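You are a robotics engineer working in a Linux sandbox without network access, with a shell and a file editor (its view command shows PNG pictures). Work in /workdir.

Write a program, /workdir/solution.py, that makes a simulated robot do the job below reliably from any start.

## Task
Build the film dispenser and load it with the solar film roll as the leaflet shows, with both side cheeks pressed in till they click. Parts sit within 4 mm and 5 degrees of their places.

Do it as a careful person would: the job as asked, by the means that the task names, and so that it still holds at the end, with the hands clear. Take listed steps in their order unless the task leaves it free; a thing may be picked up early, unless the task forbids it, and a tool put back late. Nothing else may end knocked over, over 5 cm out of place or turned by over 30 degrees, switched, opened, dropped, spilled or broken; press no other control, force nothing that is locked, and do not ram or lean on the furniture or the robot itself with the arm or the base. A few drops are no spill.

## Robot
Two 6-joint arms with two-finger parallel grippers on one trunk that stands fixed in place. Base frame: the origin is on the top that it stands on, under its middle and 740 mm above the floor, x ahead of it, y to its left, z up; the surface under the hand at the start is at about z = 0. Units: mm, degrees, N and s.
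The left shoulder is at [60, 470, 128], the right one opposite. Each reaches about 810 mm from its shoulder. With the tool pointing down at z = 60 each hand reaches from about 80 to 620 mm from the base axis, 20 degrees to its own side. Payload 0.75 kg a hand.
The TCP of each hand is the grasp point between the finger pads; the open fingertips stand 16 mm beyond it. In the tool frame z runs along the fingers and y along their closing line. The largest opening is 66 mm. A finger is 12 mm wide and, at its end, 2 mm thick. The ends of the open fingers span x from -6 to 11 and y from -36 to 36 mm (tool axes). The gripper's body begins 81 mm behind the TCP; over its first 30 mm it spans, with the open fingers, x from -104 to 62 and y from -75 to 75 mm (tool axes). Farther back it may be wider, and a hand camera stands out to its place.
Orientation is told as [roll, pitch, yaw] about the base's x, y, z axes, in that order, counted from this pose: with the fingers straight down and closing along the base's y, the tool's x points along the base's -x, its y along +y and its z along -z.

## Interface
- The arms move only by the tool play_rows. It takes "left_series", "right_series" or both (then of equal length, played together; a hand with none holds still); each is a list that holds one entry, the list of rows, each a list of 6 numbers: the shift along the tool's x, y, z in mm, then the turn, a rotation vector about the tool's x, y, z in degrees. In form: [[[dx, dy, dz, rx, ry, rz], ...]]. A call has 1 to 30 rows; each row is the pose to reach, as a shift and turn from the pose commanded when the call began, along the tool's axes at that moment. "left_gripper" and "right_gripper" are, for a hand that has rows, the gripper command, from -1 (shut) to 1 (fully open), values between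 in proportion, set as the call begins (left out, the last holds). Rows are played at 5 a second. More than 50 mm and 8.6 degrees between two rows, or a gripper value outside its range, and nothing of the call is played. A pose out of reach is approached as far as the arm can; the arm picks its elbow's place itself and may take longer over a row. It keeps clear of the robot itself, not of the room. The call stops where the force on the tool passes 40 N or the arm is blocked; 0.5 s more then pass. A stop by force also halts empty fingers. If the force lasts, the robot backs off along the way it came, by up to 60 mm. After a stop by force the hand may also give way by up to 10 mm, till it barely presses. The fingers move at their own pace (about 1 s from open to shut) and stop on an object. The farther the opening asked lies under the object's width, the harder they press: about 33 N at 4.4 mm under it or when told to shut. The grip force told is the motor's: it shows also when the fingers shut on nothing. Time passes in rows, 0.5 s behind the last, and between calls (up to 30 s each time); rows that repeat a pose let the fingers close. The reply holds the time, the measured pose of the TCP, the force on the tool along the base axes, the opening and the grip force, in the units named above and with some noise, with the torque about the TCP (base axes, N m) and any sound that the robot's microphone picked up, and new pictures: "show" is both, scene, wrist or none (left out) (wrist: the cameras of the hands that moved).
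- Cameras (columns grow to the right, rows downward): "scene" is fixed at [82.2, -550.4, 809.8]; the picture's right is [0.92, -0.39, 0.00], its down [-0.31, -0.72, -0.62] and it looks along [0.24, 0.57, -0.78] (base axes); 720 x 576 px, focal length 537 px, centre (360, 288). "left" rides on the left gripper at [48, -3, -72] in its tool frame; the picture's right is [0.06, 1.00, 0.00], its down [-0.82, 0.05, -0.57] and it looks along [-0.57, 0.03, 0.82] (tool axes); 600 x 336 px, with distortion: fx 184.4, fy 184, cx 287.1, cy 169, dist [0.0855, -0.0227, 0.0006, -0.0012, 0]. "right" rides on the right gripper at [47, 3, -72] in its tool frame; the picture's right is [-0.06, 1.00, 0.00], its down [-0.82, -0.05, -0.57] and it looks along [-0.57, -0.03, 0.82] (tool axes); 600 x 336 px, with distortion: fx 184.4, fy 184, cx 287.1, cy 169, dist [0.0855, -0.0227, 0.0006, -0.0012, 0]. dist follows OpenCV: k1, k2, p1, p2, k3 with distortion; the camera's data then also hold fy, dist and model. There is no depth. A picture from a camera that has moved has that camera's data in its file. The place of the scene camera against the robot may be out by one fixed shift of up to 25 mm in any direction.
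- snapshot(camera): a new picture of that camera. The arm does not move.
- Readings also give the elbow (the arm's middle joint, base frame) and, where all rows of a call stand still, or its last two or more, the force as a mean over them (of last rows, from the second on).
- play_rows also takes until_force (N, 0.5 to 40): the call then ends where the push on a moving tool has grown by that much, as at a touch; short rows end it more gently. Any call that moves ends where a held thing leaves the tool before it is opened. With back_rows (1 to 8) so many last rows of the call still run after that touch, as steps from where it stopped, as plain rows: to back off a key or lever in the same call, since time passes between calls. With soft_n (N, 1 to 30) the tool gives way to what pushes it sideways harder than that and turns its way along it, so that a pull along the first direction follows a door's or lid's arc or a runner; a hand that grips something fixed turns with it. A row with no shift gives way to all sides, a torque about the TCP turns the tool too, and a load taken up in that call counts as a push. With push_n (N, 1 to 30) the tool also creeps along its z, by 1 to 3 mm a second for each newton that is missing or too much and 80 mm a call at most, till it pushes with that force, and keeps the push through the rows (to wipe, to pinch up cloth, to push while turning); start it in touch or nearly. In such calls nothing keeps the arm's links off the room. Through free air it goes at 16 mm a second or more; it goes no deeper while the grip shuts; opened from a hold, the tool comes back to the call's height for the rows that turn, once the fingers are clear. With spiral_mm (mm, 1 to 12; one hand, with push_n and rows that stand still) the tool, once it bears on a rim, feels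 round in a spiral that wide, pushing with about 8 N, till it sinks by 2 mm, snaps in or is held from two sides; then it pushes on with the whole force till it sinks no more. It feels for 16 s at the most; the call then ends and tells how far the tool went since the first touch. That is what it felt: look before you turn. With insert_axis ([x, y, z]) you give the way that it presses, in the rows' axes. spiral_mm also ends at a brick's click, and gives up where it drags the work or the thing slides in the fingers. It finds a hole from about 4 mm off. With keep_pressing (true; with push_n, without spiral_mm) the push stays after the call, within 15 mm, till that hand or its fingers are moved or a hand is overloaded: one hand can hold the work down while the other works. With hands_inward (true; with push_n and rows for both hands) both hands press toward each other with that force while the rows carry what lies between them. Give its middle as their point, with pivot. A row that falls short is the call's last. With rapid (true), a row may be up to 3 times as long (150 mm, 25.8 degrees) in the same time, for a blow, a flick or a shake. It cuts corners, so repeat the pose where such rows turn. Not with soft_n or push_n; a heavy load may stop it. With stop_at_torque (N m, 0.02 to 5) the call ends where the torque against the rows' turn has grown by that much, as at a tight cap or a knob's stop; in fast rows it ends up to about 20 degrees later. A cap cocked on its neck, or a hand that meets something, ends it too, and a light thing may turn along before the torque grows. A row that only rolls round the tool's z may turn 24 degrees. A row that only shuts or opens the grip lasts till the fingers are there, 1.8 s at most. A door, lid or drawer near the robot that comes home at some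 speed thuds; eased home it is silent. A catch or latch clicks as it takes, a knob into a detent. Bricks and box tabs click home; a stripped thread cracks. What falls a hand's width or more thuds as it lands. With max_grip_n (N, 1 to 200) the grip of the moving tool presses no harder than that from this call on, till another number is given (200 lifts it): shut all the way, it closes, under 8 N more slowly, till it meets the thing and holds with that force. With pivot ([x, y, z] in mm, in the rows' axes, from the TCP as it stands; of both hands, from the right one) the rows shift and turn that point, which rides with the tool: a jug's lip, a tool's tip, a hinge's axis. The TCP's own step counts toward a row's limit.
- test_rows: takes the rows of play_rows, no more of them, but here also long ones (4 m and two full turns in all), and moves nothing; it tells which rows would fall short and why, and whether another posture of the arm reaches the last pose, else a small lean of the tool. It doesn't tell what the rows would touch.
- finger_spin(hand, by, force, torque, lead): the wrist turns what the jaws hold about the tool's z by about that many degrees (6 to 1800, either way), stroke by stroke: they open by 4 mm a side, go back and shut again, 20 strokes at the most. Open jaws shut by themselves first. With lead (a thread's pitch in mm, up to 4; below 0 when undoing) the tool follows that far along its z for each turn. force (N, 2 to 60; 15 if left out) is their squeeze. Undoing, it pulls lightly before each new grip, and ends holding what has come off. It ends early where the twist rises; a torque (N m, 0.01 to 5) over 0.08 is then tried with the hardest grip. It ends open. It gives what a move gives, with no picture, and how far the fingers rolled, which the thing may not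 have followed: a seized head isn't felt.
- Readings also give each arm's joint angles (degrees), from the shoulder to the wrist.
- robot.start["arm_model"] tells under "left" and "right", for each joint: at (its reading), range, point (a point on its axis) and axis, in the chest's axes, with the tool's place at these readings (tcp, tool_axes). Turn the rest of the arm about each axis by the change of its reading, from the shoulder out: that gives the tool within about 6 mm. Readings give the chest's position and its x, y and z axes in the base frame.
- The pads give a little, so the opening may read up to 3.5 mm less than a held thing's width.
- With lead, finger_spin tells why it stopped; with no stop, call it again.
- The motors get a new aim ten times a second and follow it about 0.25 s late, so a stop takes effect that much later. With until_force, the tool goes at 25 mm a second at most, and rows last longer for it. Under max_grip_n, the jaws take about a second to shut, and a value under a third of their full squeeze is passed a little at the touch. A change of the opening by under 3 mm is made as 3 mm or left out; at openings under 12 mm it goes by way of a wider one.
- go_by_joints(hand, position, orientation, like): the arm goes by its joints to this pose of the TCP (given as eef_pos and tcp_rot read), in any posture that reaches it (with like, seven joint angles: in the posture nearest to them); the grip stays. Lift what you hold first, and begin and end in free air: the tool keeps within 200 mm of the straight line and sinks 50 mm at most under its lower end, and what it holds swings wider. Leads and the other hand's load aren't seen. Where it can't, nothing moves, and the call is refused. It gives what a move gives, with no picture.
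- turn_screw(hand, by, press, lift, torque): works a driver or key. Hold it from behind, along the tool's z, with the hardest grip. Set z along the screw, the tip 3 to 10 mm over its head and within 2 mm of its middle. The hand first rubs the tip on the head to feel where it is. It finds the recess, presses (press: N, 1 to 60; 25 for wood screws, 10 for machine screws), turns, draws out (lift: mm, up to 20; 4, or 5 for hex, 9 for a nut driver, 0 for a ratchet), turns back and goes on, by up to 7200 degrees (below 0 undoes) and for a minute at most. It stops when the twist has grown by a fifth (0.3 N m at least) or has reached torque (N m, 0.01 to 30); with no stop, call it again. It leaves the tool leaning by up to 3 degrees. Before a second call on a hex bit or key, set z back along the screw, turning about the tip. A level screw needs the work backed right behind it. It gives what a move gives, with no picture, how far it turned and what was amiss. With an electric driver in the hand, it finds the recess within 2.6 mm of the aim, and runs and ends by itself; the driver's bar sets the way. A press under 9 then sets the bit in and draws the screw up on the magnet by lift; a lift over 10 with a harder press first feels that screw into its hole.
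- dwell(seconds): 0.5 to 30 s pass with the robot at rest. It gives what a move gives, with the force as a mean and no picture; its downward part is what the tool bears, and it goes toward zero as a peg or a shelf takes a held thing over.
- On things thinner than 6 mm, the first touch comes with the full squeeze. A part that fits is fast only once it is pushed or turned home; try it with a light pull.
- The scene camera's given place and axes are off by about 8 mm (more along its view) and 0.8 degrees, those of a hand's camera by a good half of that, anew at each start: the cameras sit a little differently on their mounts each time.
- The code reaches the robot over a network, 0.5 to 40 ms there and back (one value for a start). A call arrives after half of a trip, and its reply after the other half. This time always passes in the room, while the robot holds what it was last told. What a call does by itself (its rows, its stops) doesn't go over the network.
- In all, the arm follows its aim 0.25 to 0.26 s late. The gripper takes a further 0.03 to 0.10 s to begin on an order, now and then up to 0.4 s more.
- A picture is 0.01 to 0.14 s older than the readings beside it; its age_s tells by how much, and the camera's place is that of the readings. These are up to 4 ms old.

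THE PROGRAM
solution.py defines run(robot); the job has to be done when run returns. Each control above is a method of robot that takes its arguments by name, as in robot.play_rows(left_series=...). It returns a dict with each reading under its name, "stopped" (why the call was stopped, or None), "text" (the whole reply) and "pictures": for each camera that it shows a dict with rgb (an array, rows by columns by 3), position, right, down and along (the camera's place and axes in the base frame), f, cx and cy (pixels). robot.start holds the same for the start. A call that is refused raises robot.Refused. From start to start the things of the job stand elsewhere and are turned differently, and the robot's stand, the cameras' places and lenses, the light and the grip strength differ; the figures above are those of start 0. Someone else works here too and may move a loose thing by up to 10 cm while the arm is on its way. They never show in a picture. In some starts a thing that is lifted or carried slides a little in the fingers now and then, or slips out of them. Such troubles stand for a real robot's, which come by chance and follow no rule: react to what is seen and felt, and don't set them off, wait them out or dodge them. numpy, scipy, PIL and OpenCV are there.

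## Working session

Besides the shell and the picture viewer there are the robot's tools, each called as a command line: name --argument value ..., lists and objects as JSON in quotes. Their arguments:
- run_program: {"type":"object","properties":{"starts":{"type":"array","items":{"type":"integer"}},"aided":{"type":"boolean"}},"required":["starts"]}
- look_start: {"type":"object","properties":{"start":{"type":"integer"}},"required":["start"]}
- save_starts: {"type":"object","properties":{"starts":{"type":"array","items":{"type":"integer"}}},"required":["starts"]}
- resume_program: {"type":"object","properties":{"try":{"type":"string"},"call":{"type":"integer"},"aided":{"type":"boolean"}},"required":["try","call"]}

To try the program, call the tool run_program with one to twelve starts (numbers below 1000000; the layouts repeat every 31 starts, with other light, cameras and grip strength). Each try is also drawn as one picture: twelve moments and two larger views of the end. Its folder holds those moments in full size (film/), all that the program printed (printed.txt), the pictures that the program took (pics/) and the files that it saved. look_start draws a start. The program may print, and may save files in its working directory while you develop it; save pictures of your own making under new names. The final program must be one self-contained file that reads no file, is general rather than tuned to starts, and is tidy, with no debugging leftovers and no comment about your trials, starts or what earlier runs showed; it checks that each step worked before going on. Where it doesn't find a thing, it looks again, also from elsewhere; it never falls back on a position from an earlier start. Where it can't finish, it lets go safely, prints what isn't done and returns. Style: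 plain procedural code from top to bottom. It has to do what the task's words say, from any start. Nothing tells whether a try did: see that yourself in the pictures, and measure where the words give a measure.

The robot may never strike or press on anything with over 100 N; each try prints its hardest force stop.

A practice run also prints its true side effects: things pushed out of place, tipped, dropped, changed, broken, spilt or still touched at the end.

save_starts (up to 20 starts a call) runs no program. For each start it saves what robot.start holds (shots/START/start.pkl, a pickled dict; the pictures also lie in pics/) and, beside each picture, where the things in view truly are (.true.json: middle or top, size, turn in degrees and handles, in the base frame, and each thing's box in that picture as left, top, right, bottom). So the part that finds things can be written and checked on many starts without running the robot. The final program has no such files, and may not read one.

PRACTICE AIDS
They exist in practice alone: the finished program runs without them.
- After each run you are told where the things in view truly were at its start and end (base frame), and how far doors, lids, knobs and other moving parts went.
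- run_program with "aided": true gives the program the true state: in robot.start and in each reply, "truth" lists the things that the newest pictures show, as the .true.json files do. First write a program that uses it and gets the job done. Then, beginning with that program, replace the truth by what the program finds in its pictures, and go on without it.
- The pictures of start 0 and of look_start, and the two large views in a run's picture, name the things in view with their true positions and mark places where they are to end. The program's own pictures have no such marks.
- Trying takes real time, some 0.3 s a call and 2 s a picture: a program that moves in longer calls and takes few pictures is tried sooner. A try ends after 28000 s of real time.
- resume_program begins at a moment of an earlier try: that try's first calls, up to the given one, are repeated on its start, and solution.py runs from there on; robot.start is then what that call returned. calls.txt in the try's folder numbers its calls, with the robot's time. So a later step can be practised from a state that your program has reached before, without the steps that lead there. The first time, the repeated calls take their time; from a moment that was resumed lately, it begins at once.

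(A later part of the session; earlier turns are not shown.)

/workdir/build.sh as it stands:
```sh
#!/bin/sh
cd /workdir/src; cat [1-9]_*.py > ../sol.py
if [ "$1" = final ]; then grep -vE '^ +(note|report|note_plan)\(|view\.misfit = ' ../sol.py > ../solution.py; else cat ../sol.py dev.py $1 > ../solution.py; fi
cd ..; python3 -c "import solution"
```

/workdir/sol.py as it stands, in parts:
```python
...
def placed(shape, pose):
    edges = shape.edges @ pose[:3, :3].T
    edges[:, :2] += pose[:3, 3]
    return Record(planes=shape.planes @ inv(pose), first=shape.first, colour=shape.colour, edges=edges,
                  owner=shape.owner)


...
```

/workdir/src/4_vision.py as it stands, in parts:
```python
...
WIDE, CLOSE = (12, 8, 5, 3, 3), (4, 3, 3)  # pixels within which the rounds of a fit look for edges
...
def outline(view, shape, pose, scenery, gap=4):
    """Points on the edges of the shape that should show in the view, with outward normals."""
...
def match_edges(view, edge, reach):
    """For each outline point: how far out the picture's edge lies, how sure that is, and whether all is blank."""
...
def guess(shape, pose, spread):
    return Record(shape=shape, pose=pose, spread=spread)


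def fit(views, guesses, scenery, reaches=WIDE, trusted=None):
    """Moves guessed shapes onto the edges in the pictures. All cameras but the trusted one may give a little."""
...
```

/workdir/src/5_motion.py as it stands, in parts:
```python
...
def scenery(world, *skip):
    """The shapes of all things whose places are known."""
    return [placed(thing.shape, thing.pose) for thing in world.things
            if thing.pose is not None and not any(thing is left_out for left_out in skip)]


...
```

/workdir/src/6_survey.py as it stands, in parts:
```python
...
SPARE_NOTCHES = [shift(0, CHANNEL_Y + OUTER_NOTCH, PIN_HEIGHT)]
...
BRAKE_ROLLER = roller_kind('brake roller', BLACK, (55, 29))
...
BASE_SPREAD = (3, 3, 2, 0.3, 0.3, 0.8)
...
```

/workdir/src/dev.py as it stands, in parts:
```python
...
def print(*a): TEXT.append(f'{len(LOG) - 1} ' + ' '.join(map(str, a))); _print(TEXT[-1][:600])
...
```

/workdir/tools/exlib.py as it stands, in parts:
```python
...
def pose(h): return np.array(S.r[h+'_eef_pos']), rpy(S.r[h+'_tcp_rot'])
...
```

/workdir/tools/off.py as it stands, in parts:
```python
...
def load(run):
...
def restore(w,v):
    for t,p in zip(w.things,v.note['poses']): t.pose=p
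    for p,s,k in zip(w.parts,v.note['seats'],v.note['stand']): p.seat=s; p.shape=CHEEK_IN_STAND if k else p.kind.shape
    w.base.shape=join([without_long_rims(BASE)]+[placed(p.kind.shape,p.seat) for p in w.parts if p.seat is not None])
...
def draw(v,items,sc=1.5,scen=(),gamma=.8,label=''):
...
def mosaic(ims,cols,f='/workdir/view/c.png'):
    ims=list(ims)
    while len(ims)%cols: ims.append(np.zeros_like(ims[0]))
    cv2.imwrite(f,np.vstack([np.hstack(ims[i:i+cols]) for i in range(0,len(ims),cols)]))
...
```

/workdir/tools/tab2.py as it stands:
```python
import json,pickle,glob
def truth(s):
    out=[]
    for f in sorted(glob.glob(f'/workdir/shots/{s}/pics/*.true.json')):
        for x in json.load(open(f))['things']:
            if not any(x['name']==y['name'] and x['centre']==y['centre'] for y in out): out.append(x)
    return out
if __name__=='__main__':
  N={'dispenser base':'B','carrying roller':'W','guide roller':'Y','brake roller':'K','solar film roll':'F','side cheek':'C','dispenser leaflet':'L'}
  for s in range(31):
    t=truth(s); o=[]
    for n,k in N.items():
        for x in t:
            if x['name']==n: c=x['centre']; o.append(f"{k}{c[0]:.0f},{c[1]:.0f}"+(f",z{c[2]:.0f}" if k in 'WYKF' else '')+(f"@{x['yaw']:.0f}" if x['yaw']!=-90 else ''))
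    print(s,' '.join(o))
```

View /workdir/runs/034_start226/film.png

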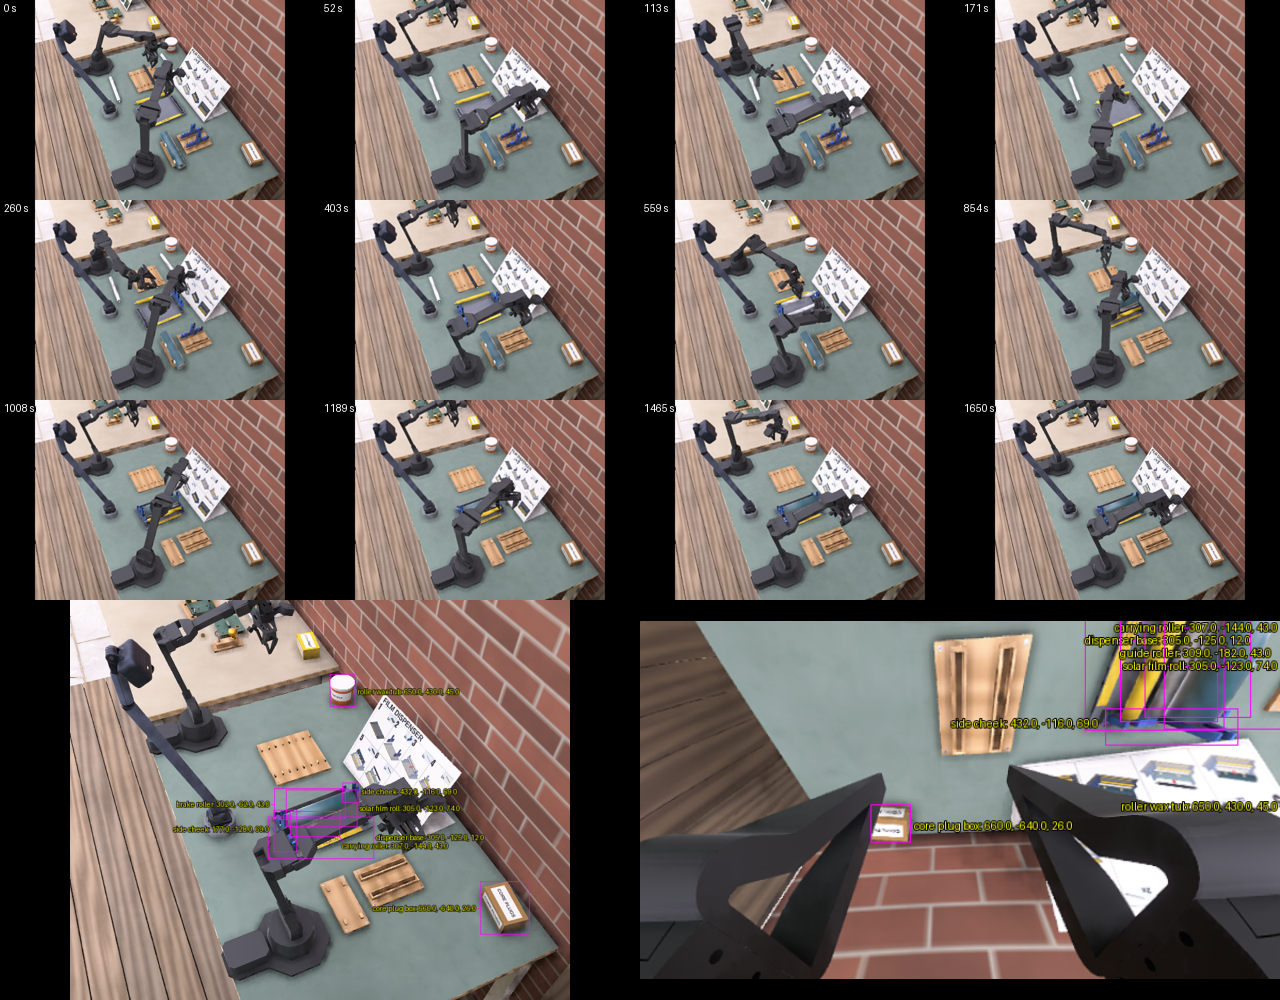

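```bash
cd /workdir; cp solution.py keep_034.py; sed -n '365,470p' runs/034_start226/calls.txt | cut -c1-170; ls runs/034_start226/pics | tail -120 | tr '\n' ' '; cat src/dev.py
```

```text
365 834.4 s play_rows
366 835.2 s play_rows
367 838.6 s play_rows
368 840.6 s play_rows
369 842.5 s play_rows
370 844.5 s play_rows
371 845.8 s play_rows
372 847.4 s play_rows
373 849.5 s play_rows
374 852.1 s play_rows
375 854.0 s play_rows
376 854.8 s play_rows
377 855.6 s play_rows
378 861.7 s play_rows
379 865.9 s play_rows
380 873.1 s play_rows
381 874.5 s play_rows
382 875.2 s play_rows
383 877.7 s play_rows
384 879.2 s play_rows
385 880.6 s play_rows
386 882.0 s play_rows
387 882.8 s play_rows
388 884.8 s play_rows
389 886.8 s play_rows
390 887.5 s play_rows
391 889.8 s play_rows
392 892.5 s play_rows
393 895.5 s play_rows
394 898.3 s play_rows
395 903.3 s play_rows
396 904.0 s play_rows
397 904.8 s play_rows
398 905.6 s play_rows
399 908.4 s play_rows
400 909.8 s play_rows
401 911.1 s play_rows
402 912.5 s play_rows
403 913.2 s play_rows
404 914.0 s play_rows
405 917.6 s play_rows
406 919.4 s play_rows
407 920.1 s play_rows
408 920.9 s play_rows
409 923.6 s play_rows
410 924.9 s play_rows
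411 926.3 s play_rows
412 927.6 s play_rows
413 928.4 s play_rows
414 929.1 s play_rows
415 931.8 s play_rows
416 933.4 s play_rows
417 934.9 s play_rows
418 936.5 s play_rows
419 938.4 s play_rows
420 940.6 s play_rows
421 943.4 s play_rows
422 945.7 s play_rows
423 946.4 s play_rows
424 947.2 s play_rows
425 953.9 s play_rows
426 956.8 s play_rows
427 959.8 s play_rows
428 965.1 s play_rows
429 965.9 s play_rows
430 970.8 s play_rows
431 974.7 s play_rows
432 978.7 s play_rows
433 979.4 s play_rows
434 983.7 s play_rows
435 987.0 s play_rows
436 987.8 s play_rows
437 994.9 s play_rows
438 998.6 s play_rows
439 999.4 s play_rows
440 1008.2 s play_rows
441 1013.0 s play_rows
442 1013.7 s play_rows
443 1020.8 s play_rows
444 1024.2 s play_rows
445 1033.5 s play_rows
446 1034.2 s play_rows
447 1038.4 s play_rows
448 1041.4 s play_rows
449 1042.1 s play_rows
450 1046.4 s play_rows
451 1049.8 s play_rows
452 1050.5 s play_rows
453 1055.6 s play_rows
454 1058.4 s play_rows
455 1067.3 s play_rows
456 1068.1 s play_rows
457 1073.8 s play_rows
458 1078.5 s play_rows
459 1079.3 s play_rows
460 1083.3 s play_rows
461 1086.2 s play_rows
462 1087.0 s play_rows
463 1094.1 s play_rows
464 1094.9 s play_rows
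465 1103.0 s play_rows
466 1107.0 s play_rows
467 1110.9 s play_rows
468 1111.7 s play_rows
469 1119.2 s play_rows
470 1123.8 s play_rows
508_right.json 508_right.png 511_right.json 511_right.png 514_right.json 514_right.png 516_right.json 516_right.png 520_right.json 520_right.png 526_right.json 526_right.png 529_right.json 529_right.png 532_right.json 532_right.png 536_right.json 536_right.png 542_right.json 542_right.png 545_right.json 545_right.png 547_right.json 547_right.png 550_right.json 550_right.png 553_right.json 553_right.png 556_right.json 556_right.png 561_right.json 561_right.png 564_right.json 564_right.png 568_right.json 568_right.png 571_right.json 571_right.png 573_right.json 573_right.png 577_right.json 577_right.png 580_right.json 580_right.png 584_right.json 584_right.png 589_right.json 589_right.png 593_right.json 593_right.png 598_right.json 598_right.png 601_right.json 601_right.png 603_right.json 603_right.png 606_right.json 606_right.png 610_right.json 610_right.png 613_left.json 613_left.png 615_left.json 615_left.png 617_left.json 617_left.png 621_left.json 621_left.png 624_left.json 624_left.png 627_right.json 627_right.png 629_right.json 629_right.png 631_right.json 631_right.png 633_right.json 633_right.png 636_right.json 636_right.png 639_left.json 639_left.png 641_left.json 641_left.png 643_left.json 643_left.png 645_left.json 645_left.png 649_left.json 649_left.png 652_right.json 652_right.png 654_right.json 654_right.png 656_right.json 656_right.png 658_right.json 658_right.png 660_right.json 660_right.png 663_left.json 663_left.png 665_left.json 665_left.png 667_left.json 667_left.png 670_left.json 670_left.png 673_left.json 673_left.png 677_right.json 677_right.png 679_right.json 679_right.png 681_right.json 681_right.png 683_right.json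 683_right.png 685_right.json 685_right.png 

# ================= DEV HARNESS (not part of the final program)
import pickle, time, traceback
np.set_printoptions(precision=2, suppress=True, linewidth=170)
LOG = []
class Spy:
    def __init__(self, robot): self.r = robot; self.start = robot.start; self.Refused = robot.Refused; LOG.append(('start', {}, robot.start, time.process_time()))
    def __getattr__(self, name):
        f = getattr(self.r, name)
        def call(**kw):
            reply = f(**kw); LOG.append((name, kw, reply, time.process_time())); return reply
        return call
_run = run
def fmt(x): return ' '.join(f'{v:.1f}' for v in np.ravel(x)) if isinstance(x, np.ndarray) else str(x)
TEXT = []
_print = print
def print(*a): TEXT.append(f'{len(LOG) - 1} ' + ' '.join(map(str, a))); _print(TEXT[-1][:600])
def note(*a): TEXT.append(f'  {len(LOG) - 1} ' + ' '.join(map(fmt, a)))
def report(tag, f, absolute=False):
    if f is None: return note(tag, None)
    note(tag, unstep(f.pose) if absolute else f.change, f'n{f.count} b{f.blank} sh{f.share:.2f} sup{f.support:.2f} sd', f.spread[:3])
def note_plan(p):
    note('PLAN', p.part.kind.name, p.arm.name, round(p.cost), 'lean/slide/roll', p.lean, p.along, int(round(np.degrees(np.arcsin(p.take.turn[2, 1])))), 'SPARE' * is_spare(p.part.kind, p.seat))
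WORLD = []; NOTES = {}
_new_world = new_world
def new_world(robot):
    WORLD.append(_new_world(robot)); return WORLD[0]
_taken_view = taken_view
def taken_view(world, arm, picture):
    import sys
    f = sys._getframe(1); names = []
    while f and len(names) < 6: names.append(f.f_code.co_name); f = f.f_back
    NOTES[len(LOG) - 1] = dict(where=names, poses=[t.pose for t in world.things], seats=[p.seat for p in world.parts], stand=[p.shape is CHEEK_IN_STAND for p in world.parts],
        loads=[(next(i for i, p in enumerate(world.parts) if p is a.load), a.grip) if a.load else None for a in world.arms])
    return _taken_view(world, arm, picture)
def run(robot):
    t = time.process_time()
    try: _run(Spy(robot))
    except Exception: note(traceback.format_exc()); print('FAILED', traceback.format_exc()[-250:])
    finally:
        print('calls', len(LOG), 'pictures', sum(len(x[2].get('pictures', {})) for x in LOG), 'cpu', round(time.process_time() - t), 'time', LOG[-1][2].get('time'))
        open('notes.txt', 'w').write('\n'.join(TEXT) + '\n')
        pickle.dump((LOG, NOTES, [(a.errors, a.tint) for a in WORLD[0].arms]), open('log.pkl', 'wb'))
```

```bash
cd /workdir && ls runs/034_start226/pics | grep png | tr '\n' ' ' | cut -c 1-2600; echo; cat tools/off.py; cat tools/v.py; cat tools/grid.py
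```

```text
000_left.png 000_right.png 000_scene.png 005_left.png 008_left.png 010_left.png 013_left.png 017_left.png 021_right.png 024_right.png 026_right.png 029_right.png 033_right.png 039_left.png 042_left.png 048_left.png 051_left.png 053_left.png 059_left.png 066_right.png 068_right.png 073_right.png 076_right.png 081_right.png 084_right.png 089_right.png 093_right.png 097_right.png 105_left.png 106_right.png 107_left.png 111_right.png 112_left.png 117_right.png 118_left.png 133_right.png 134_left.png 141_right.png 144_right.png 148_right.png 156_left.png 157_right.png 158_left.png 163_right.png 164_left.png 168_right.png 169_left.png 185_right.png 186_left.png 195_right.png 201_right.png 206_right.png 212_left.png 214_right.png 215_left.png 220_right.png 221_left.png 226_right.png 227_left.png 237_right.png 238_left.png 244_left.png 250_left.png 253_left.png 262_right.png 263_left.png 264_right.png 269_left.png 270_right.png 276_left.png 277_right.png 282_left.png 283_right.png 288_left.png 289_right.png 294_left.png 295_right.png 310_left.png 311_right.png 320_right.png 324_right.png 332_left.png 335_left.png 340_left.png 347_right.png 350_right.png 353_right.png 360_left.png 361_right.png 362_left.png 364_right.png 365_left.png 370_right.png 371_left.png 381_right.png 382_left.png 388_right.png 392_right.png 395_right.png 402_left.png 403_right.png 404_left.png 409_right.png 410_left.png 412_right.png 413_left.png 424_right.png 425_left.png 430_left.png 435_left.png 438_left.png 445_right.png 446_left.png 447_right.png 452_left.png 453_right.png 456_left.png 457_right.png 462_left.png 463_right.png 472_left.png 473_right.png 479_right.png 483_right.png 486_right.png 489_right.png 493_right.png 497_right.png 500_right.png 503_right.png 508_right.png 511_right.png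 514_right.png 516_right.png 520_right.png 526_right.png 529_right.png 532_right.png 536_right.png 542_right.png 545_right.png 547_right.png 550_right.png 553_right.png 556_right.png 561_right.png 564_right.png 568_right.png 571_right.png 573_right.png 577_right.png 580_right.png 584_right.png 589_right.png 593_right.png 598_right.png 601_right.png 603_right.png 606_right.png 610_right.png 613_left.png 615_left.png 617_left.png 621_left.png 624_left.png 627_right.png 629_right.png 631_right.png 633_right.png 636_right.png 639_left.png 641_left.png 643_left.png 645_left.png 649_left.png 652_right.png 654_right.png 656_right.png 658_right.png 660_right.png 663_left.png 665_left.png 667_left.png 670_left.png 673_left.png 677_right.png 679_right.png 681_right.png 683_right.png 685_right.png 

import sys,pickle,glob,time; sys.path[:0]=['/workdir','/workdir/tools']
import sol; from sol import *
sol.note=sol.report=sol.note_plan=lambda *a:None
from tab2 import truth
np.set_printoptions(precision=2,suppress=True,linewidth=190)
def load(run):
    if '_' not in run: run=sorted(glob.glob(f'/workdir/runs/*_start{run}'))[-1].split('/')[-1]
    D=pickle.load(open(f'/workdir/runs/{run}/log.pkl','rb'))
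    L,N,E=D if isinstance(D,tuple) else (D,{},None)
    w=new_world(Record(start=L[0][2])); w.log=L; w.notes=N; w.truth=truth(int(run.split('start')[1])%31); V=[]
    if E is None:
        import re; t=open(f'/workdir/runs/{run}/printed.txt').read().split('\n'); E=[(np.array(x.strip('[] ').split(),float),None) for x in t[3:5]]
    for a,(e,t) in zip(w.arms,E): a.errors=e; a.tint=t; a.finger_margin=1.5
    for i,(name,kw,r,_) in enumerate(L[1:],1):
        read(w,r)
        for a in w.arms:
            if a.name in r.get('pictures',{}): v=taken_view(w,a,r['pictures'][a.name]); v.rgb=r['pictures'][a.name]['rgb']; v.call=i; v.note=N.get(i); v.truth=r.get('truth'); V.append(v)
    for a in w.arms:
        if a.tint is None and any(v.arm is a for v in V):
            a.tint=table_tint([v.image for v in V if v.arm is a][:5])
            for v in V:
                if v.arm is a: v.colours=relative_colours(v.image,a.tint)
    return w,V
def restore(w,v):
    for t,p in zip(w.things,v.note['poses']): t.pose=p
    for p,s,k in zip(w.parts,v.note['seats'],v.note['stand']): p.seat=s; p.shape=CHEEK_IN_STAND if k else p.kind.shape
    w.base.shape=join([without_long_rims(BASE)]+[placed(p.kind.shape,p.seat) for p in w.parts if p.seat is not None])
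def by_call(V,*calls): return [next(v for v in V if v.call==c) for c in calls]
def true_poses(w,name,things=None):
    out=[]
    for t in things or w.truth:
        if name in t['name']:
            c=list(t['centre'])
            if name in('base','leaflet'): c[2]=0
            if 'cheek' in name: c[2]+=CHEEK_FOOT-60
            out.append(shift(*c)@turn(Z,t['yaw']))
    return out
def draw(v,items,sc=1.5,scen=(),gamma=.8,label=''):
    im=cv2.resize((255*(v.rgb[...,::-1]/255.)**gamma).astype('uint8'),None,fx=sc,fy=sc,interpolation=cv2.INTER_CUBIC)
    for it in items:
        e=outline(v,it[0],it[1],it[2] if len(it)>2 else scen)
        if not len(e.pixels): continue
        r,q,_=match_edges(v,e,3)
        for u,n,a,b in zip(e.pixels,e.normals,r,q):
            cv2.circle(im,tuple(np.round(((u+.5)*sc-.5)*16).astype(int)),int(9*sc),(0,255,0) if b>.25 and abs(a)<1.2 else (0,160,255) if b>.25 else (0,0,255),-1,cv2.LINE_AA,4)
    cv2.putText(im,f'{v.call} {v.arm.name[0]} {label}',(4,14),0,.5,(0,0,255)); return im
def mosaic(ims,cols,f='/workdir/view/c.png'):
    ims=list(ims)
    while len(ims)%cols: ims.append(np.zeros_like(ims[0]))
    cv2.imwrite(f,np.vstack([np.hstack(ims[i:i+cols]) for i in range(0,len(ims),cols)]))
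def ortho(V,h=10):
    P=np.dstack([TABLE_GRID,np.full(TABLE_GRID.shape[:2],h)]); tot=0; wt=0
    for v in V:
        s=apply(inv(v.camera),P); px=project(v.lens,s); k=((s[...,2]>40)&in_picture(px,2)&(sample(v.depth,px/4)>s[...,2]))*1e5*(v.camera[2,3])/norm(s,axis=-1).clip(200)**3
        tot=tot+k[...,None]*sample(v.image,px); wt=wt+k
    return (tot/(wt[...,None]+.05)).clip(0,255).astype('uint8')[...,::-1].transpose(1,0,2)[::-1,::-1].copy()
# v.py RUN cols scale call.. : the views with the outlines that the program expected
from off import *
w,V=load(sys.argv[1]); ims=[]
for v in by_call(V,*map(int,sys.argv[4:])):
    restore(w,v); items=[(t.shape,t.pose,scenery(w,t)) for t in w.things if t.pose is not None and t is not w.leaflet]
    ims.append(draw(v,items,float(sys.argv[3])))
mosaic(ims,int(sys.argv[2]))
import sys,cv2,numpy as np,os
# grid.py out cols scale rot files...
out,cols,sc,rot=sys.argv[1],int(sys.argv[2]),float(sys.argv[3]),int(sys.argv[4])
ims=[]
for f in sys.argv[5:]:
    im=cv2.imread(f)
    if rot: im=im[::-1,::-1].copy()
    im=cv2.resize(im,None,fx=sc,fy=sc,interpolation=cv2.INTER_CUBIC if sc>1 else cv2.INTER_AREA)
    cv2.putText(im,os.path.basename(f)[:-4],(5,15),0,0.5,(0,0,255),1)
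    ims.append(im)
h=max(i.shape[0] for i in ims); w=max(i.shape[1] for i in ims)
ims=[np.pad(i,((0,h-i.shape[0]),(0,w-i.shape[1]),(0,0))) for i in ims]
while len(ims)%cols: ims.append(np.zeros_like(ims[0]))
cv2.imwrite(out,np.vstack([np.hstack(ims[i:i+cols]) for i in range(0,len(ims),cols)]))
```

```bash
cd /workdir/runs/034_start226/pics && python3 /workdir/tools/grid.py /workdir/view/c.png 3 1 0 472_left.png 473_right.png 479_right.png 483_right.png 486_right.png 489_right.png 593_right.png 613_left.png 615_left.png
```

```text
(no output)
```

View /workdir/view/c.png

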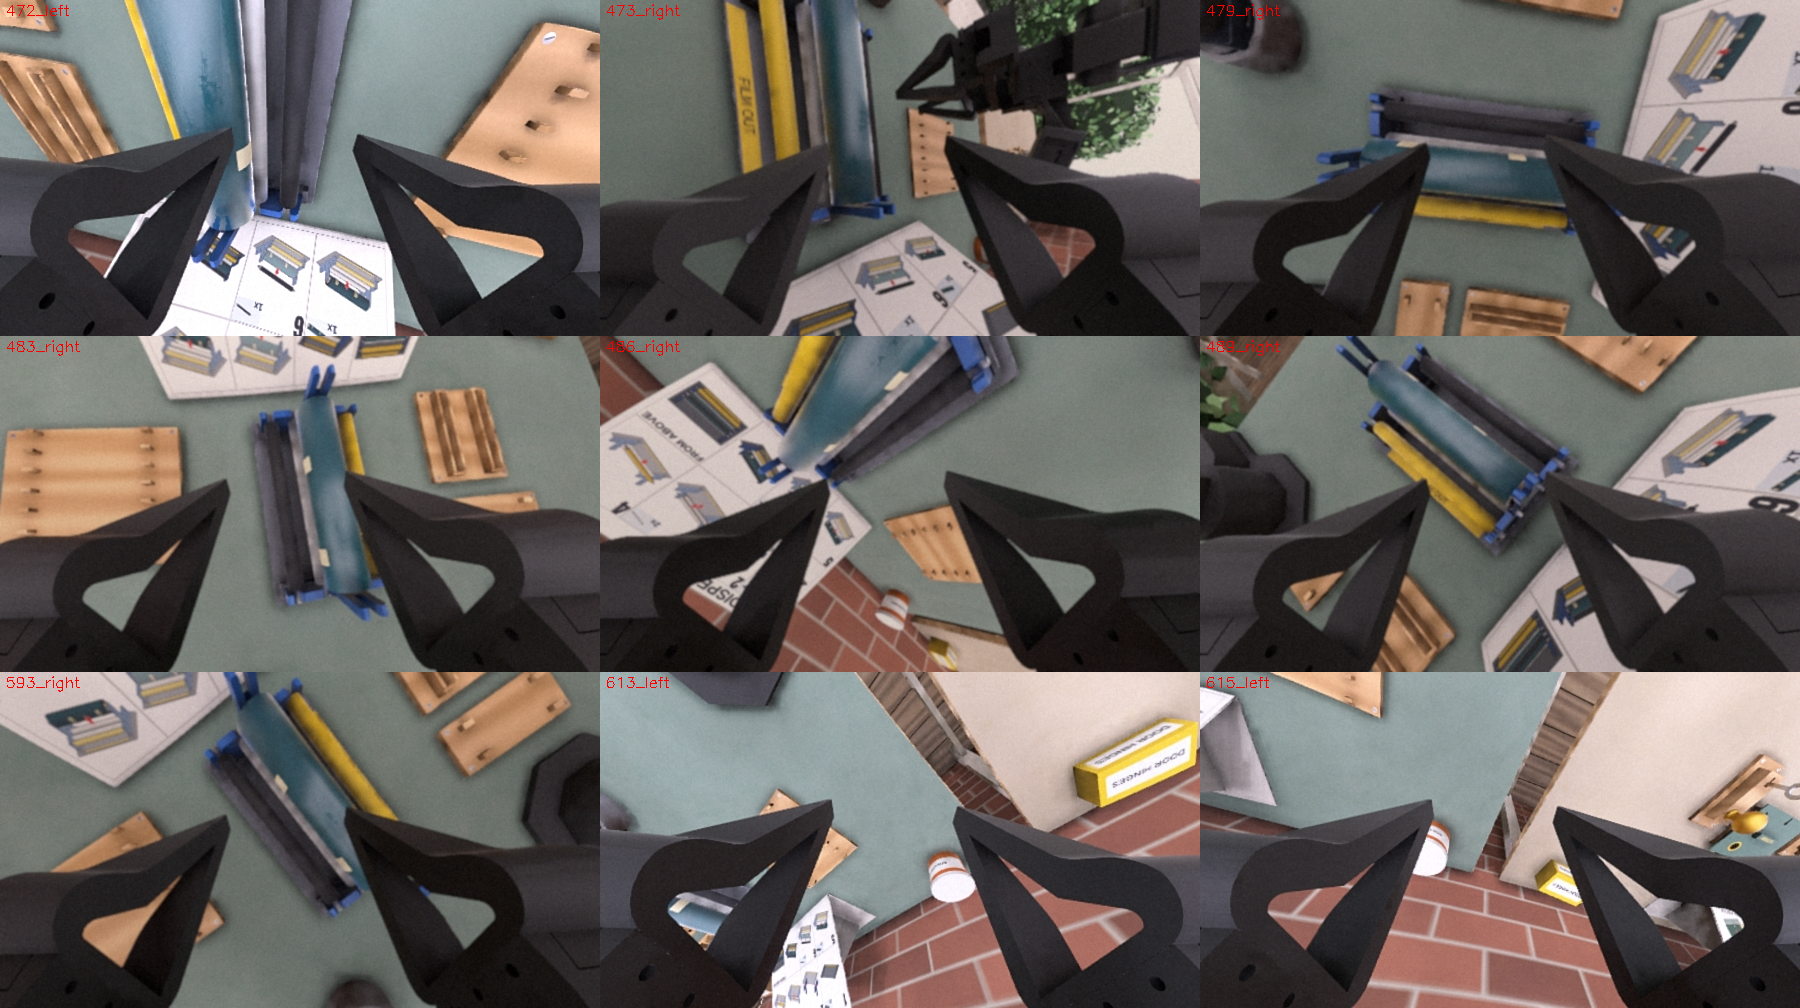

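```bash
cd /workdir && grep -l "PLAN brake roller.*SPARE" runs/0[23]*/notes.txt | tr '\n' ' '; echo; ls runs/0[23]*/notes.txt | wc -l; grep -h "While" runs/02[3-9]*/notes.txt runs/03*/notes.txt | sed -E 's/^[0-9]+ //; s/row [0-9]+//' | cut -c1-110 | sort | uniq -c | sort -rn; ./build.sh
```

```text
72
      5 While fitting the film roll: something is in the way of the right hand.
      4 While fitting the guide roller: the left hand was stopped: stopped in  (left hand): the held thing left the to
      4 While fitting the carrying roller: the carrying roller is not where it was.
      3 While fitting the guide roller: the right hand has no clear way.
      3 While fitting the carrying roller: something is in the way of the left hand.
      2 While fitting the side cheek: the right hand was stopped: stopped in  (right hand): the held thing left the to
      2 While fitting the guide roller: the right hand was stopped: stopped in  (right hand): the held thing left the 
      2 While fitting the film roll: the film roll was not seen to sit in its seat.
      2 While fitting the film roll: the film roll is not where it was.
      2 While fitting the brake roller: the left hand was stopped: stopped in  (left hand): the held thing left the to
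      1 While fitting the side cheek: the side cheek cannot be made out in the hand.
      1 While fitting the guide roller: the guide roller was not found.
      1 While fitting the carrying roller: the left hand was stopped: stopped in  (left hand): the held thing left the
      1 While fitting the brake roller: the brake roller is not where it was.
```

run_program --starts '[226]' --aided true

```text
start 226: the program ran to its end; ended at 1708 s after 709 calls; force stops 0; side effects: none; picture: runs/035_start226/film.png
truly, at the start (base frame, mm): dispenser base middle [305.0, -125.0, 12.0], turned 3.0 degrees; carrying roller middle [91.0, 190.0, 11.0], turned -93.0 degrees; guide roller middle [307.0, 3.0, 11.0], turned 179.0 degrees; brake roller middle [368.0, 200.0, 20.0], turned -90.0 degrees; carrying roller middle [551.0, 275.0, 11.0], turned 91.0 degrees; solar film roll middle [245.0, -430.0, 36.0], turned -90.0 degrees; side cheek middle [405.0, -375.0, 69.0], turned -90.0 degrees; side cheek middle [405.0, -445.0, 69.0], turned -90.0 degrees; dispenser leaflet middle [608.0, -101.0, 133.0], turned -86.0 degrees
truly, at the end (base frame, mm): dispenser base middle [305.0, -125.0, 12.0], turned 3.0 degrees; carrying roller middle [307.0, -144.0, 43.0], turned -177.0 degrees; guide roller middle [307.0, -182.0, 43.0], turned 3.0 degrees; brake roller middle [302.0, -63.0, 43.0], turned -177.0 degrees; carrying roller middle [305.0, -100.0, 43.0], turned -177.0 degrees; solar film roll middle [306.0, -122.0, 74.0], turned 3.0 degrees; side cheek middle [177.0, -128.0, 69.0], turned 3.0 degrees; side cheek middle [432.0, -116.0, 69.0], turned 3.0 degrees; roller wax tub middle [650.0, 430.0, 45.0], turned -72.0 degrees; core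 plug box middle [660.0, -640.0, 26.0], turned -99.0 degrees
324 While fitting the film roll: the film roll is not where it was.
419 While fitting the brake roller: the brake roller was not seen to sit in its seat.
465 While fitting the brake roller: the brake roller was not found.
489 While fitting the brake roller: the brake roller was not found.
513 While fitting the brake roller: the brake roller was not found.
539 While fitting the brake roller: the brake roller was not found.
562 While fitting the brake roller: the brake roller was not found.
587 While fitting the brake roller: the brake roller was not found.
612 While fitting the brake roller: the brake roller was not found.
636 While fitting the brake roller: the brake roller was not found.
661 While fitting the brake roller: the brake roller was not found.
685 While fitting the brake roller: the brake roller was not found.
709 While fitting the brake roller: the brake roller was not found.
709 Giving up, because the brake roller could not be fitted. Not fitted: brake roller.
709 calls 710 pictures 238 cpu 165 time 1708.1
```

```bash
cd /workdir && cat tools/n.sh; awk '$1>=372 && $1<=466' runs/035_start226/notes.txt | cut -c1-170; grep -h "PLAN brake" runs/0[23]*/notes.txt | awk '{print $5,$6,$8,$9,$10,$11}' | sort -k2 -n | tail -12; cat tools/plan.py
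```

```text
#!/bin/sh
# n.sh RUN lo hi : notes between calls
awk -v a=$2 -v b=$3 '$1>=a && $1<=b' /workdir/runs/$1/notes.txt | grep -v "locate.*sh0.[0-4]" | sed 's/  */ /g' | cut -c1-140
  374 part 0.3 0.0 0.1 0.0 -0.1 -0.0 n169 b4 sh0.81 sup0.79 sd 0.7 0.1 0.6
  374 base 0.2 -0.0 0.1 -0.1 0.1 -0.1 n301 b0 sh0.79 sup0.81 sd 0.6 0.1 0.4
  374 seated 0.1 0.8 0.9 0.3 -0.8 1.0
  376 PLAN brake roller left 62 lean/slide/roll 5 0 0 
  379 above 0.7 1.6 0.2 -0.0 0.0 0.1 n86 b0 sh0.74 sup0.72 sd 2.4 0.2 1.7
  383 above 0.0 -0.3 0.5 -0.0 0.0 -0.0 n105 b0 sh0.81 sup0.80 sd 2.7 0.2 1.5
  386 above -0.0 0.1 1.1 -0.0 -0.1 0.1 n81 b0 sh0.66 sup0.64 sd 3.3 0.2 1.2
  387 shut 21.3 1.5 0.7 1.3 -0.3 0.3 0.4
  393 part -0.2 0.0 -0.1 -0.0 -0.1 -0.0 n128 b0 sh0.69 sup0.41 sd 1.2 0.1 0.6
  393 base 0.2 0.1 0.0 0.2 -0.1 -0.0 n348 b0 sh0.70 sup0.59 sd 1.1 0.2 0.4
  393 miss 1.9 -4.6 -0.8 -0.8 -0.5 0.3
  399 part 0.1 -0.0 0.2 0.0 -0.1 0.0 n141 b0 sh0.75 sup0.54 sd 1.2 0.1 0.7
  399 base -0.1 -0.0 -0.0 0.2 -0.0 0.0 n329 b1 sh0.64 sup0.55 sd 1.1 0.3 0.4
  399 miss 0.4 0.6 -1.2 0.9 -0.2 0.3
  403 part -0.1 0.0 -0.2 -0.0 -0.0 -0.0 n147 b0 sh0.77 sup0.80 sd 0.9 0.1 0.6
  403 base -0.2 0.1 -0.0 0.0 0.1 0.0 n316 b0 sh0.67 sup0.72 sd 0.8 0.2 0.3
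  403 miss 0.3 -0.5 2.9 -0.0 0.9 0.0
  409 part 0.0 -0.0 0.1 0.0 0.0 0.0 n140 b0 sh0.74 sup0.84 sd 1.0 0.1 0.6
  409 base 0.5 -0.0 0.6 0.1 -0.0 0.0 n318 b0 sh0.68 sup0.54 sd 0.9 0.2 0.3
  409 miss -0.2 -0.2 1.7 -0.1 0.5 0.2
  413 aside 0
  414 in 1.2 -0.6 2.1
  419 part 0.5 0.1 -0.6 -0.0 -0.1 -0.1 n65 b0 sh0.45 sup0.60 sd 1.2 0.4 0.9
  419 base 0.1 0.1 -0.0 0.1 -0.0 0.0 n483 b0 sh0.73 sup0.64 sd 0.6 0.2 0.3
  419 seated 2.2 2.4 -5.8 -0.7 -1.6 -1.7
419 While fitting the brake roller: the brake roller was not seen to sit in its seat.
  432 locate brake roller 404.4 -55.9 34.2 -1.2 11.5 10.1 n34 b24 sh0.20 sup0.08 sd 1.8 1.2 3.3
  432 locate brake roller 294.5 -69.0 45.7 -10.6 0.4 177.7 n65 b21 sh0.26 sup0.12 sd 1.5 0.9 1.9
  432 locate brake roller 299.4 -70.2 51.3 -0.7 0.7 2.5 n147 b3 sh0.53 sup0.58 sd 0.9 0.8 1.5
  432 locate brake roller 304.4 -127.1 115.9 -0.0 1.3 1.7 n46 b48 sh0.21 sup0.20 sd 1.2 1.1 2.5
  432 locate brake roller 335.8 -157.1 43.7 0.0 -0.6 2.7 n26 b0 sh0.60 sup0.00 sd 12.0 3.5 7.3
  432 locate brake roller 300.5 -75.8 61.0 -0.0 0.1 2.1 n127 b1 sh0.47 sup0.35 sd 1.1 0.8 2.2
  432 locate brake roller 626.0 267.0 73.8 -2.4 3.0 78.2 n22 b0.0 sh0.50 sup0.41 sd 10.2 5.6 3.0
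  432 locate brake roller 300.2 -76.0 63.9 -0.0 0.1 2.1 n128 b1 sh0.47 sup0.30 sd 1.2 0.8 2.3
  434 locate brake roller 436.5 -43.2 20.3 -0.1 0.7 20.4 n14 b44 sh0.07 sup0.08 sd 2.8 1.8 5.0
  434 locate brake roller 280.5 -70.2 48.2 -10.2 0.4 177.7 n78 b20 sh0.23 sup0.22 sd 1.3 0.8 2.5
  434 locate brake roller 299.2 -72.8 52.7 -0.7 1.1 2.5 n161 b8 sh0.45 sup0.42 sd 0.9 0.7 1.4
  434 locate brake roller 304.4 -127.1 115.9 -0.0 1.4 1.7 n46 b89 sh0.15 sup0.15 sd 1.2 1.0 2.4
  434 locate brake roller 306.4 -160.8 40.0 -0.0 0.1 2.3 n63 b0 sh0.82 sup0.24 sd 3.1 1.1 3.3
  434 locate brake roller 300.1 -77.0 61.6 -0.0 0.2 2.2 n165 b1 sh0.44 sup0.20 sd 1.2 0.7 2.2
  434 locate brake roller 626.0 267.0 73.8 -2.4 3.0 78.2 n22 b0.0 sh0.50 sup0.41 sd 10.2 5.6 3.0
  434 locate brake roller 300.6 -77.1 63.6 -0.0 0.2 2.1 n169 b6 sh0.45 sup0.23 sd 1.2 0.7 2.3
  436 locate brake roller 304.0 -168.0 15.0 0.0 0.0 4.0 n0 b0.0 sh0.00 sup0.00 sd 12.0 8.0 8.0
  436 locate brake roller 280.6 -75.9 61.9 -0.3 0.0 -177.9 n212 b33 sh0.44 sup0.18 sd 1.4 0.6 2.2
  436 locate brake roller 299.3 -68.4 50.8 -0.7 0.8 2.4 n230 b5 sh0.48 sup0.51 sd 0.7 0.6 1.0
  436 locate brake roller 304.6 -127.0 116.7 0.1 -2.7 3.7 n58 b108 sh0.15 sup0.15 sd 1.1 0.8 1.7
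  436 locate brake roller 306.6 -161.1 38.8 -0.0 0.2 2.2 n37 b0.0 sh0.69 sup0.20 sd 3.4 2.2 5.8
  436 locate brake roller 300.5 -77.7 61.2 -0.0 0.2 2.2 n204 b1 sh0.42 sup0.22 sd 1.1 0.6 2.3
  436 locate brake roller 293.2 -157.7 51.0 -0.0 1.1 2.0 n95 b9 sh0.60 sup0.49 sd 2.7 1.8 5.3
  436 locate brake roller 300.9 -77.7 63.5 -0.0 0.2 2.1 n188 b9 sh0.38 sup0.23 sd 1.1 0.6 2.1
  452 locate brake roller 728.0 239.3 35.5 -1.4 1.4 87.2 n95 b37.0 sh0.43 sup0.16 sd 1.7 2.7 2.0
  452 locate brake roller 279.2 -71.0 52.3 -9.1 0.3 177.7 n123 b39.0 sh0.20 sup0.19 sd 0.9 0.5 1.4
  452 locate brake roller 298.9 -67.7 50.3 -0.7 0.3 2.3 n301 b4.0 sh0.47 sup0.43 sd 0.6 0.5 0.8
  452 locate brake roller 304.8 -128.6 112.3 0.0 -0.4 2.4 n52 b162.0 sh0.10 sup0.09 sd 1.1 0.9 2.1
  452 locate brake roller 718.6 241.0 43.0 -1.7 1.6 87.3 n95 b34.0 sh0.42 sup0.12 sd 1.8 2.9 2.2
  452 locate brake roller 299.4 -76.2 50.7 -0.0 0.1 2.0 n235 b4.0 sh0.36 sup0.30 sd 0.7 0.5 1.0
  452 locate brake roller 693.9 244.9 62.2 -2.3 2.4 86.3 n79 b30.0 sh0.34 sup0.13 sd 1.7 3.5 2.7
  452 locate brake roller 300.3 -78.4 68.4 -0.0 0.6 2.2 n279 b6.0 sh0.40 sup0.20 sd 0.8 0.5 1.6
  465 locate brake roller 643.1 591.1 5.1 -1.4 8.2 20.6 n38 b18.0 sh0.20 sup0.22 sd 4.1 1.5 2.6
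  465 locate brake roller 320.8 -64.5 46.3 -0.1 1.7 2.5 n282 b37.0 sh0.40 sup0.08 sd 0.9 0.5 1.2
  465 locate brake roller 299.2 -67.7 50.3 -0.7 0.5 2.3 n388 b3.0 sh0.52 sup0.52 sd 0.5 0.4 0.7
  465 locate brake roller 304.5 -120.1 128.4 0.0 -0.1 2.2 n76 b185.0 sh0.09 sup0.08 sd 0.8 0.7 1.0
  465 locate brake roller 304.3 -163.6 41.0 -0.0 0.1 3.9 n16 b0.0 sh0.26 sup0.20 sd 1.7 2.5 2.9
  465 locate brake roller 300.8 -76.9 63.9 0.0 -0.0 2.1 n350 b2.0 sh0.44 sup0.30 sd 0.6 0.5 1.3
  465 locate brake roller 414.1 583.8 64.1 0.4 -0.0 179.4 n51 b48.0 sh0.34 sup0.27 sd 1.4 1.2 3.2
  465 locate brake roller 300.1 -77.8 68.7 -0.0 0.4 2.2 n348 b26.0 sh0.41 sup0.27 sd 0.6 0.5 1.3
465 While fitting the brake roller: the brake roller was not found.
left 62 5 0 0 
left 62 5 0 0 
right 62 40 -40 -6 
right 64 40 -40 -6 
right 65 40 -40 -6 
right 65 40 -40 -6 
right 67 40 -40 -6 
right 67 40 -40 -6 
right 67 40 -40 -6 
right 68 40 -40 -6 
right 68 40 -40 -6 
right 69 40 -40 -6 
from off import *
for s in (map(int,sys.argv[1:]) if sys.argv[1:] else range(31)):
    w=new_world(Record(start=pickle.load(open(f'/workdir/shots/{s}/start.pkl','rb')))); w.truth=truth(s); t=time.time()
    for a in w.arms: a.q=TUCKED*1.
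    w.base.pose=true_poses(w,'base')[0]; w.leaflet.pose=true_poses(w,'leaflet')[0]; used={}
    for p in w.parts:
        k=used[p.kind.name]=used.get(p.kind.name,-1)+1; p.pose=true_poses(w,p.kind.name)[k]
    out=[]
    for kind,seats in STEPS:
      sh=SHOULDERS['right' if kind is SIDE_CHEEK else 'left']
      for seat in sorted(seats,key=lambda seat:-norm((w.base.pose@seat)[:3,3]-sh)):
        for _ in range(3):
            try:
                pl=choose_plan(w,kind,seat); p=pl.part; n=(pl.lean,pl.along,pl.take.turn,pl.take.turn)
                ro=lambda m:int(round(np.degrees(np.arcsin(m[2,1]))))
                out.append(f'{pl.arm.name[0]}{pl.cost:.0f}'+(f'({n[0]},{n[1]},{ro(n[2])},{ro(n[3])})' if pl.cost>25 or kind is FILM else '')+'>'*(is_spare(kind,pl.seat)))
                if not is_spare(kind,pl.seat): break
                p.pose=w.base.pose@pl.seat
            except Trouble: out.append('NONE'); p=next(p for p in w.parts if p.kind is kind and p.seat is None); break
        p.pose=None; p.seat=seat; w.base.shape=join([w.base.shape,placed(kind.shape,seat)])
    print(s,*out,f'{time.time()-t:.0f}s')
```

```bash
cd /workdir/tools && cat > t30.py <<'EOF'
from off import *
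w,V=load('035_start226')
vs=[v for v in V if 417<=v.call<=437]
print([v.call for v in vs])
ims=[]
for v in vs:
    restore(w,v); b=w.base.pose
    P=b@SPARE_NOTCHES[0]; sc=scenery(w,w.parts[-1])
    base,=fit([v],[guess(w.base.shape,b,BASE_SPREAD)],[],WIDE,v); P=base.pose@SPARE_NOTCHES[0]
    sc=[placed(w.base.shape,base.pose)]
    e=outline(v,BRAKE_ROLLER.shape,P,sc); r,q,bl=match_edges(v,e,3)
    print(v.call,len(r),((q>.25)&(abs(r)<1.2)).mean().round(2),np.bincount(e.behind,minlength=9))
    im=draw(v,[(BRAKE_ROLLER.shape,P,sc)],3,gamma=.6)
    c=(e.pixels.mean(0)*3).astype(int) if len(r) else np.array([900,500]); x=int(np.clip(c[0]-300,0,1200)); y=int(np.clip(c[1]-300,0,408))
    ims.append(im[y:y+600,x:x+600])
mosaic(ims[:6],3)
EOF
./py t30.py
```

```text
[418, 419, 425, 429, 432, 434, 436]
418 113 0.2 [88  4  0 20  0  0  0  1  0]
419 41 0.71 [ 0  0  0  5  0  0  0 36  0]
425 112 0.31 [83  8  0 21  0  0  0  0  0]
429 80 0.44 [64  4  0 12  0  0  0  0  0]
432 62 0.26 [ 5  1  0 17  0  0  0 39  0]
434 87 0.36 [70  4  0 13  0  0  0  0  0]
436 99 0.45 [81  5  0 13  0  0  0  0  0]
```

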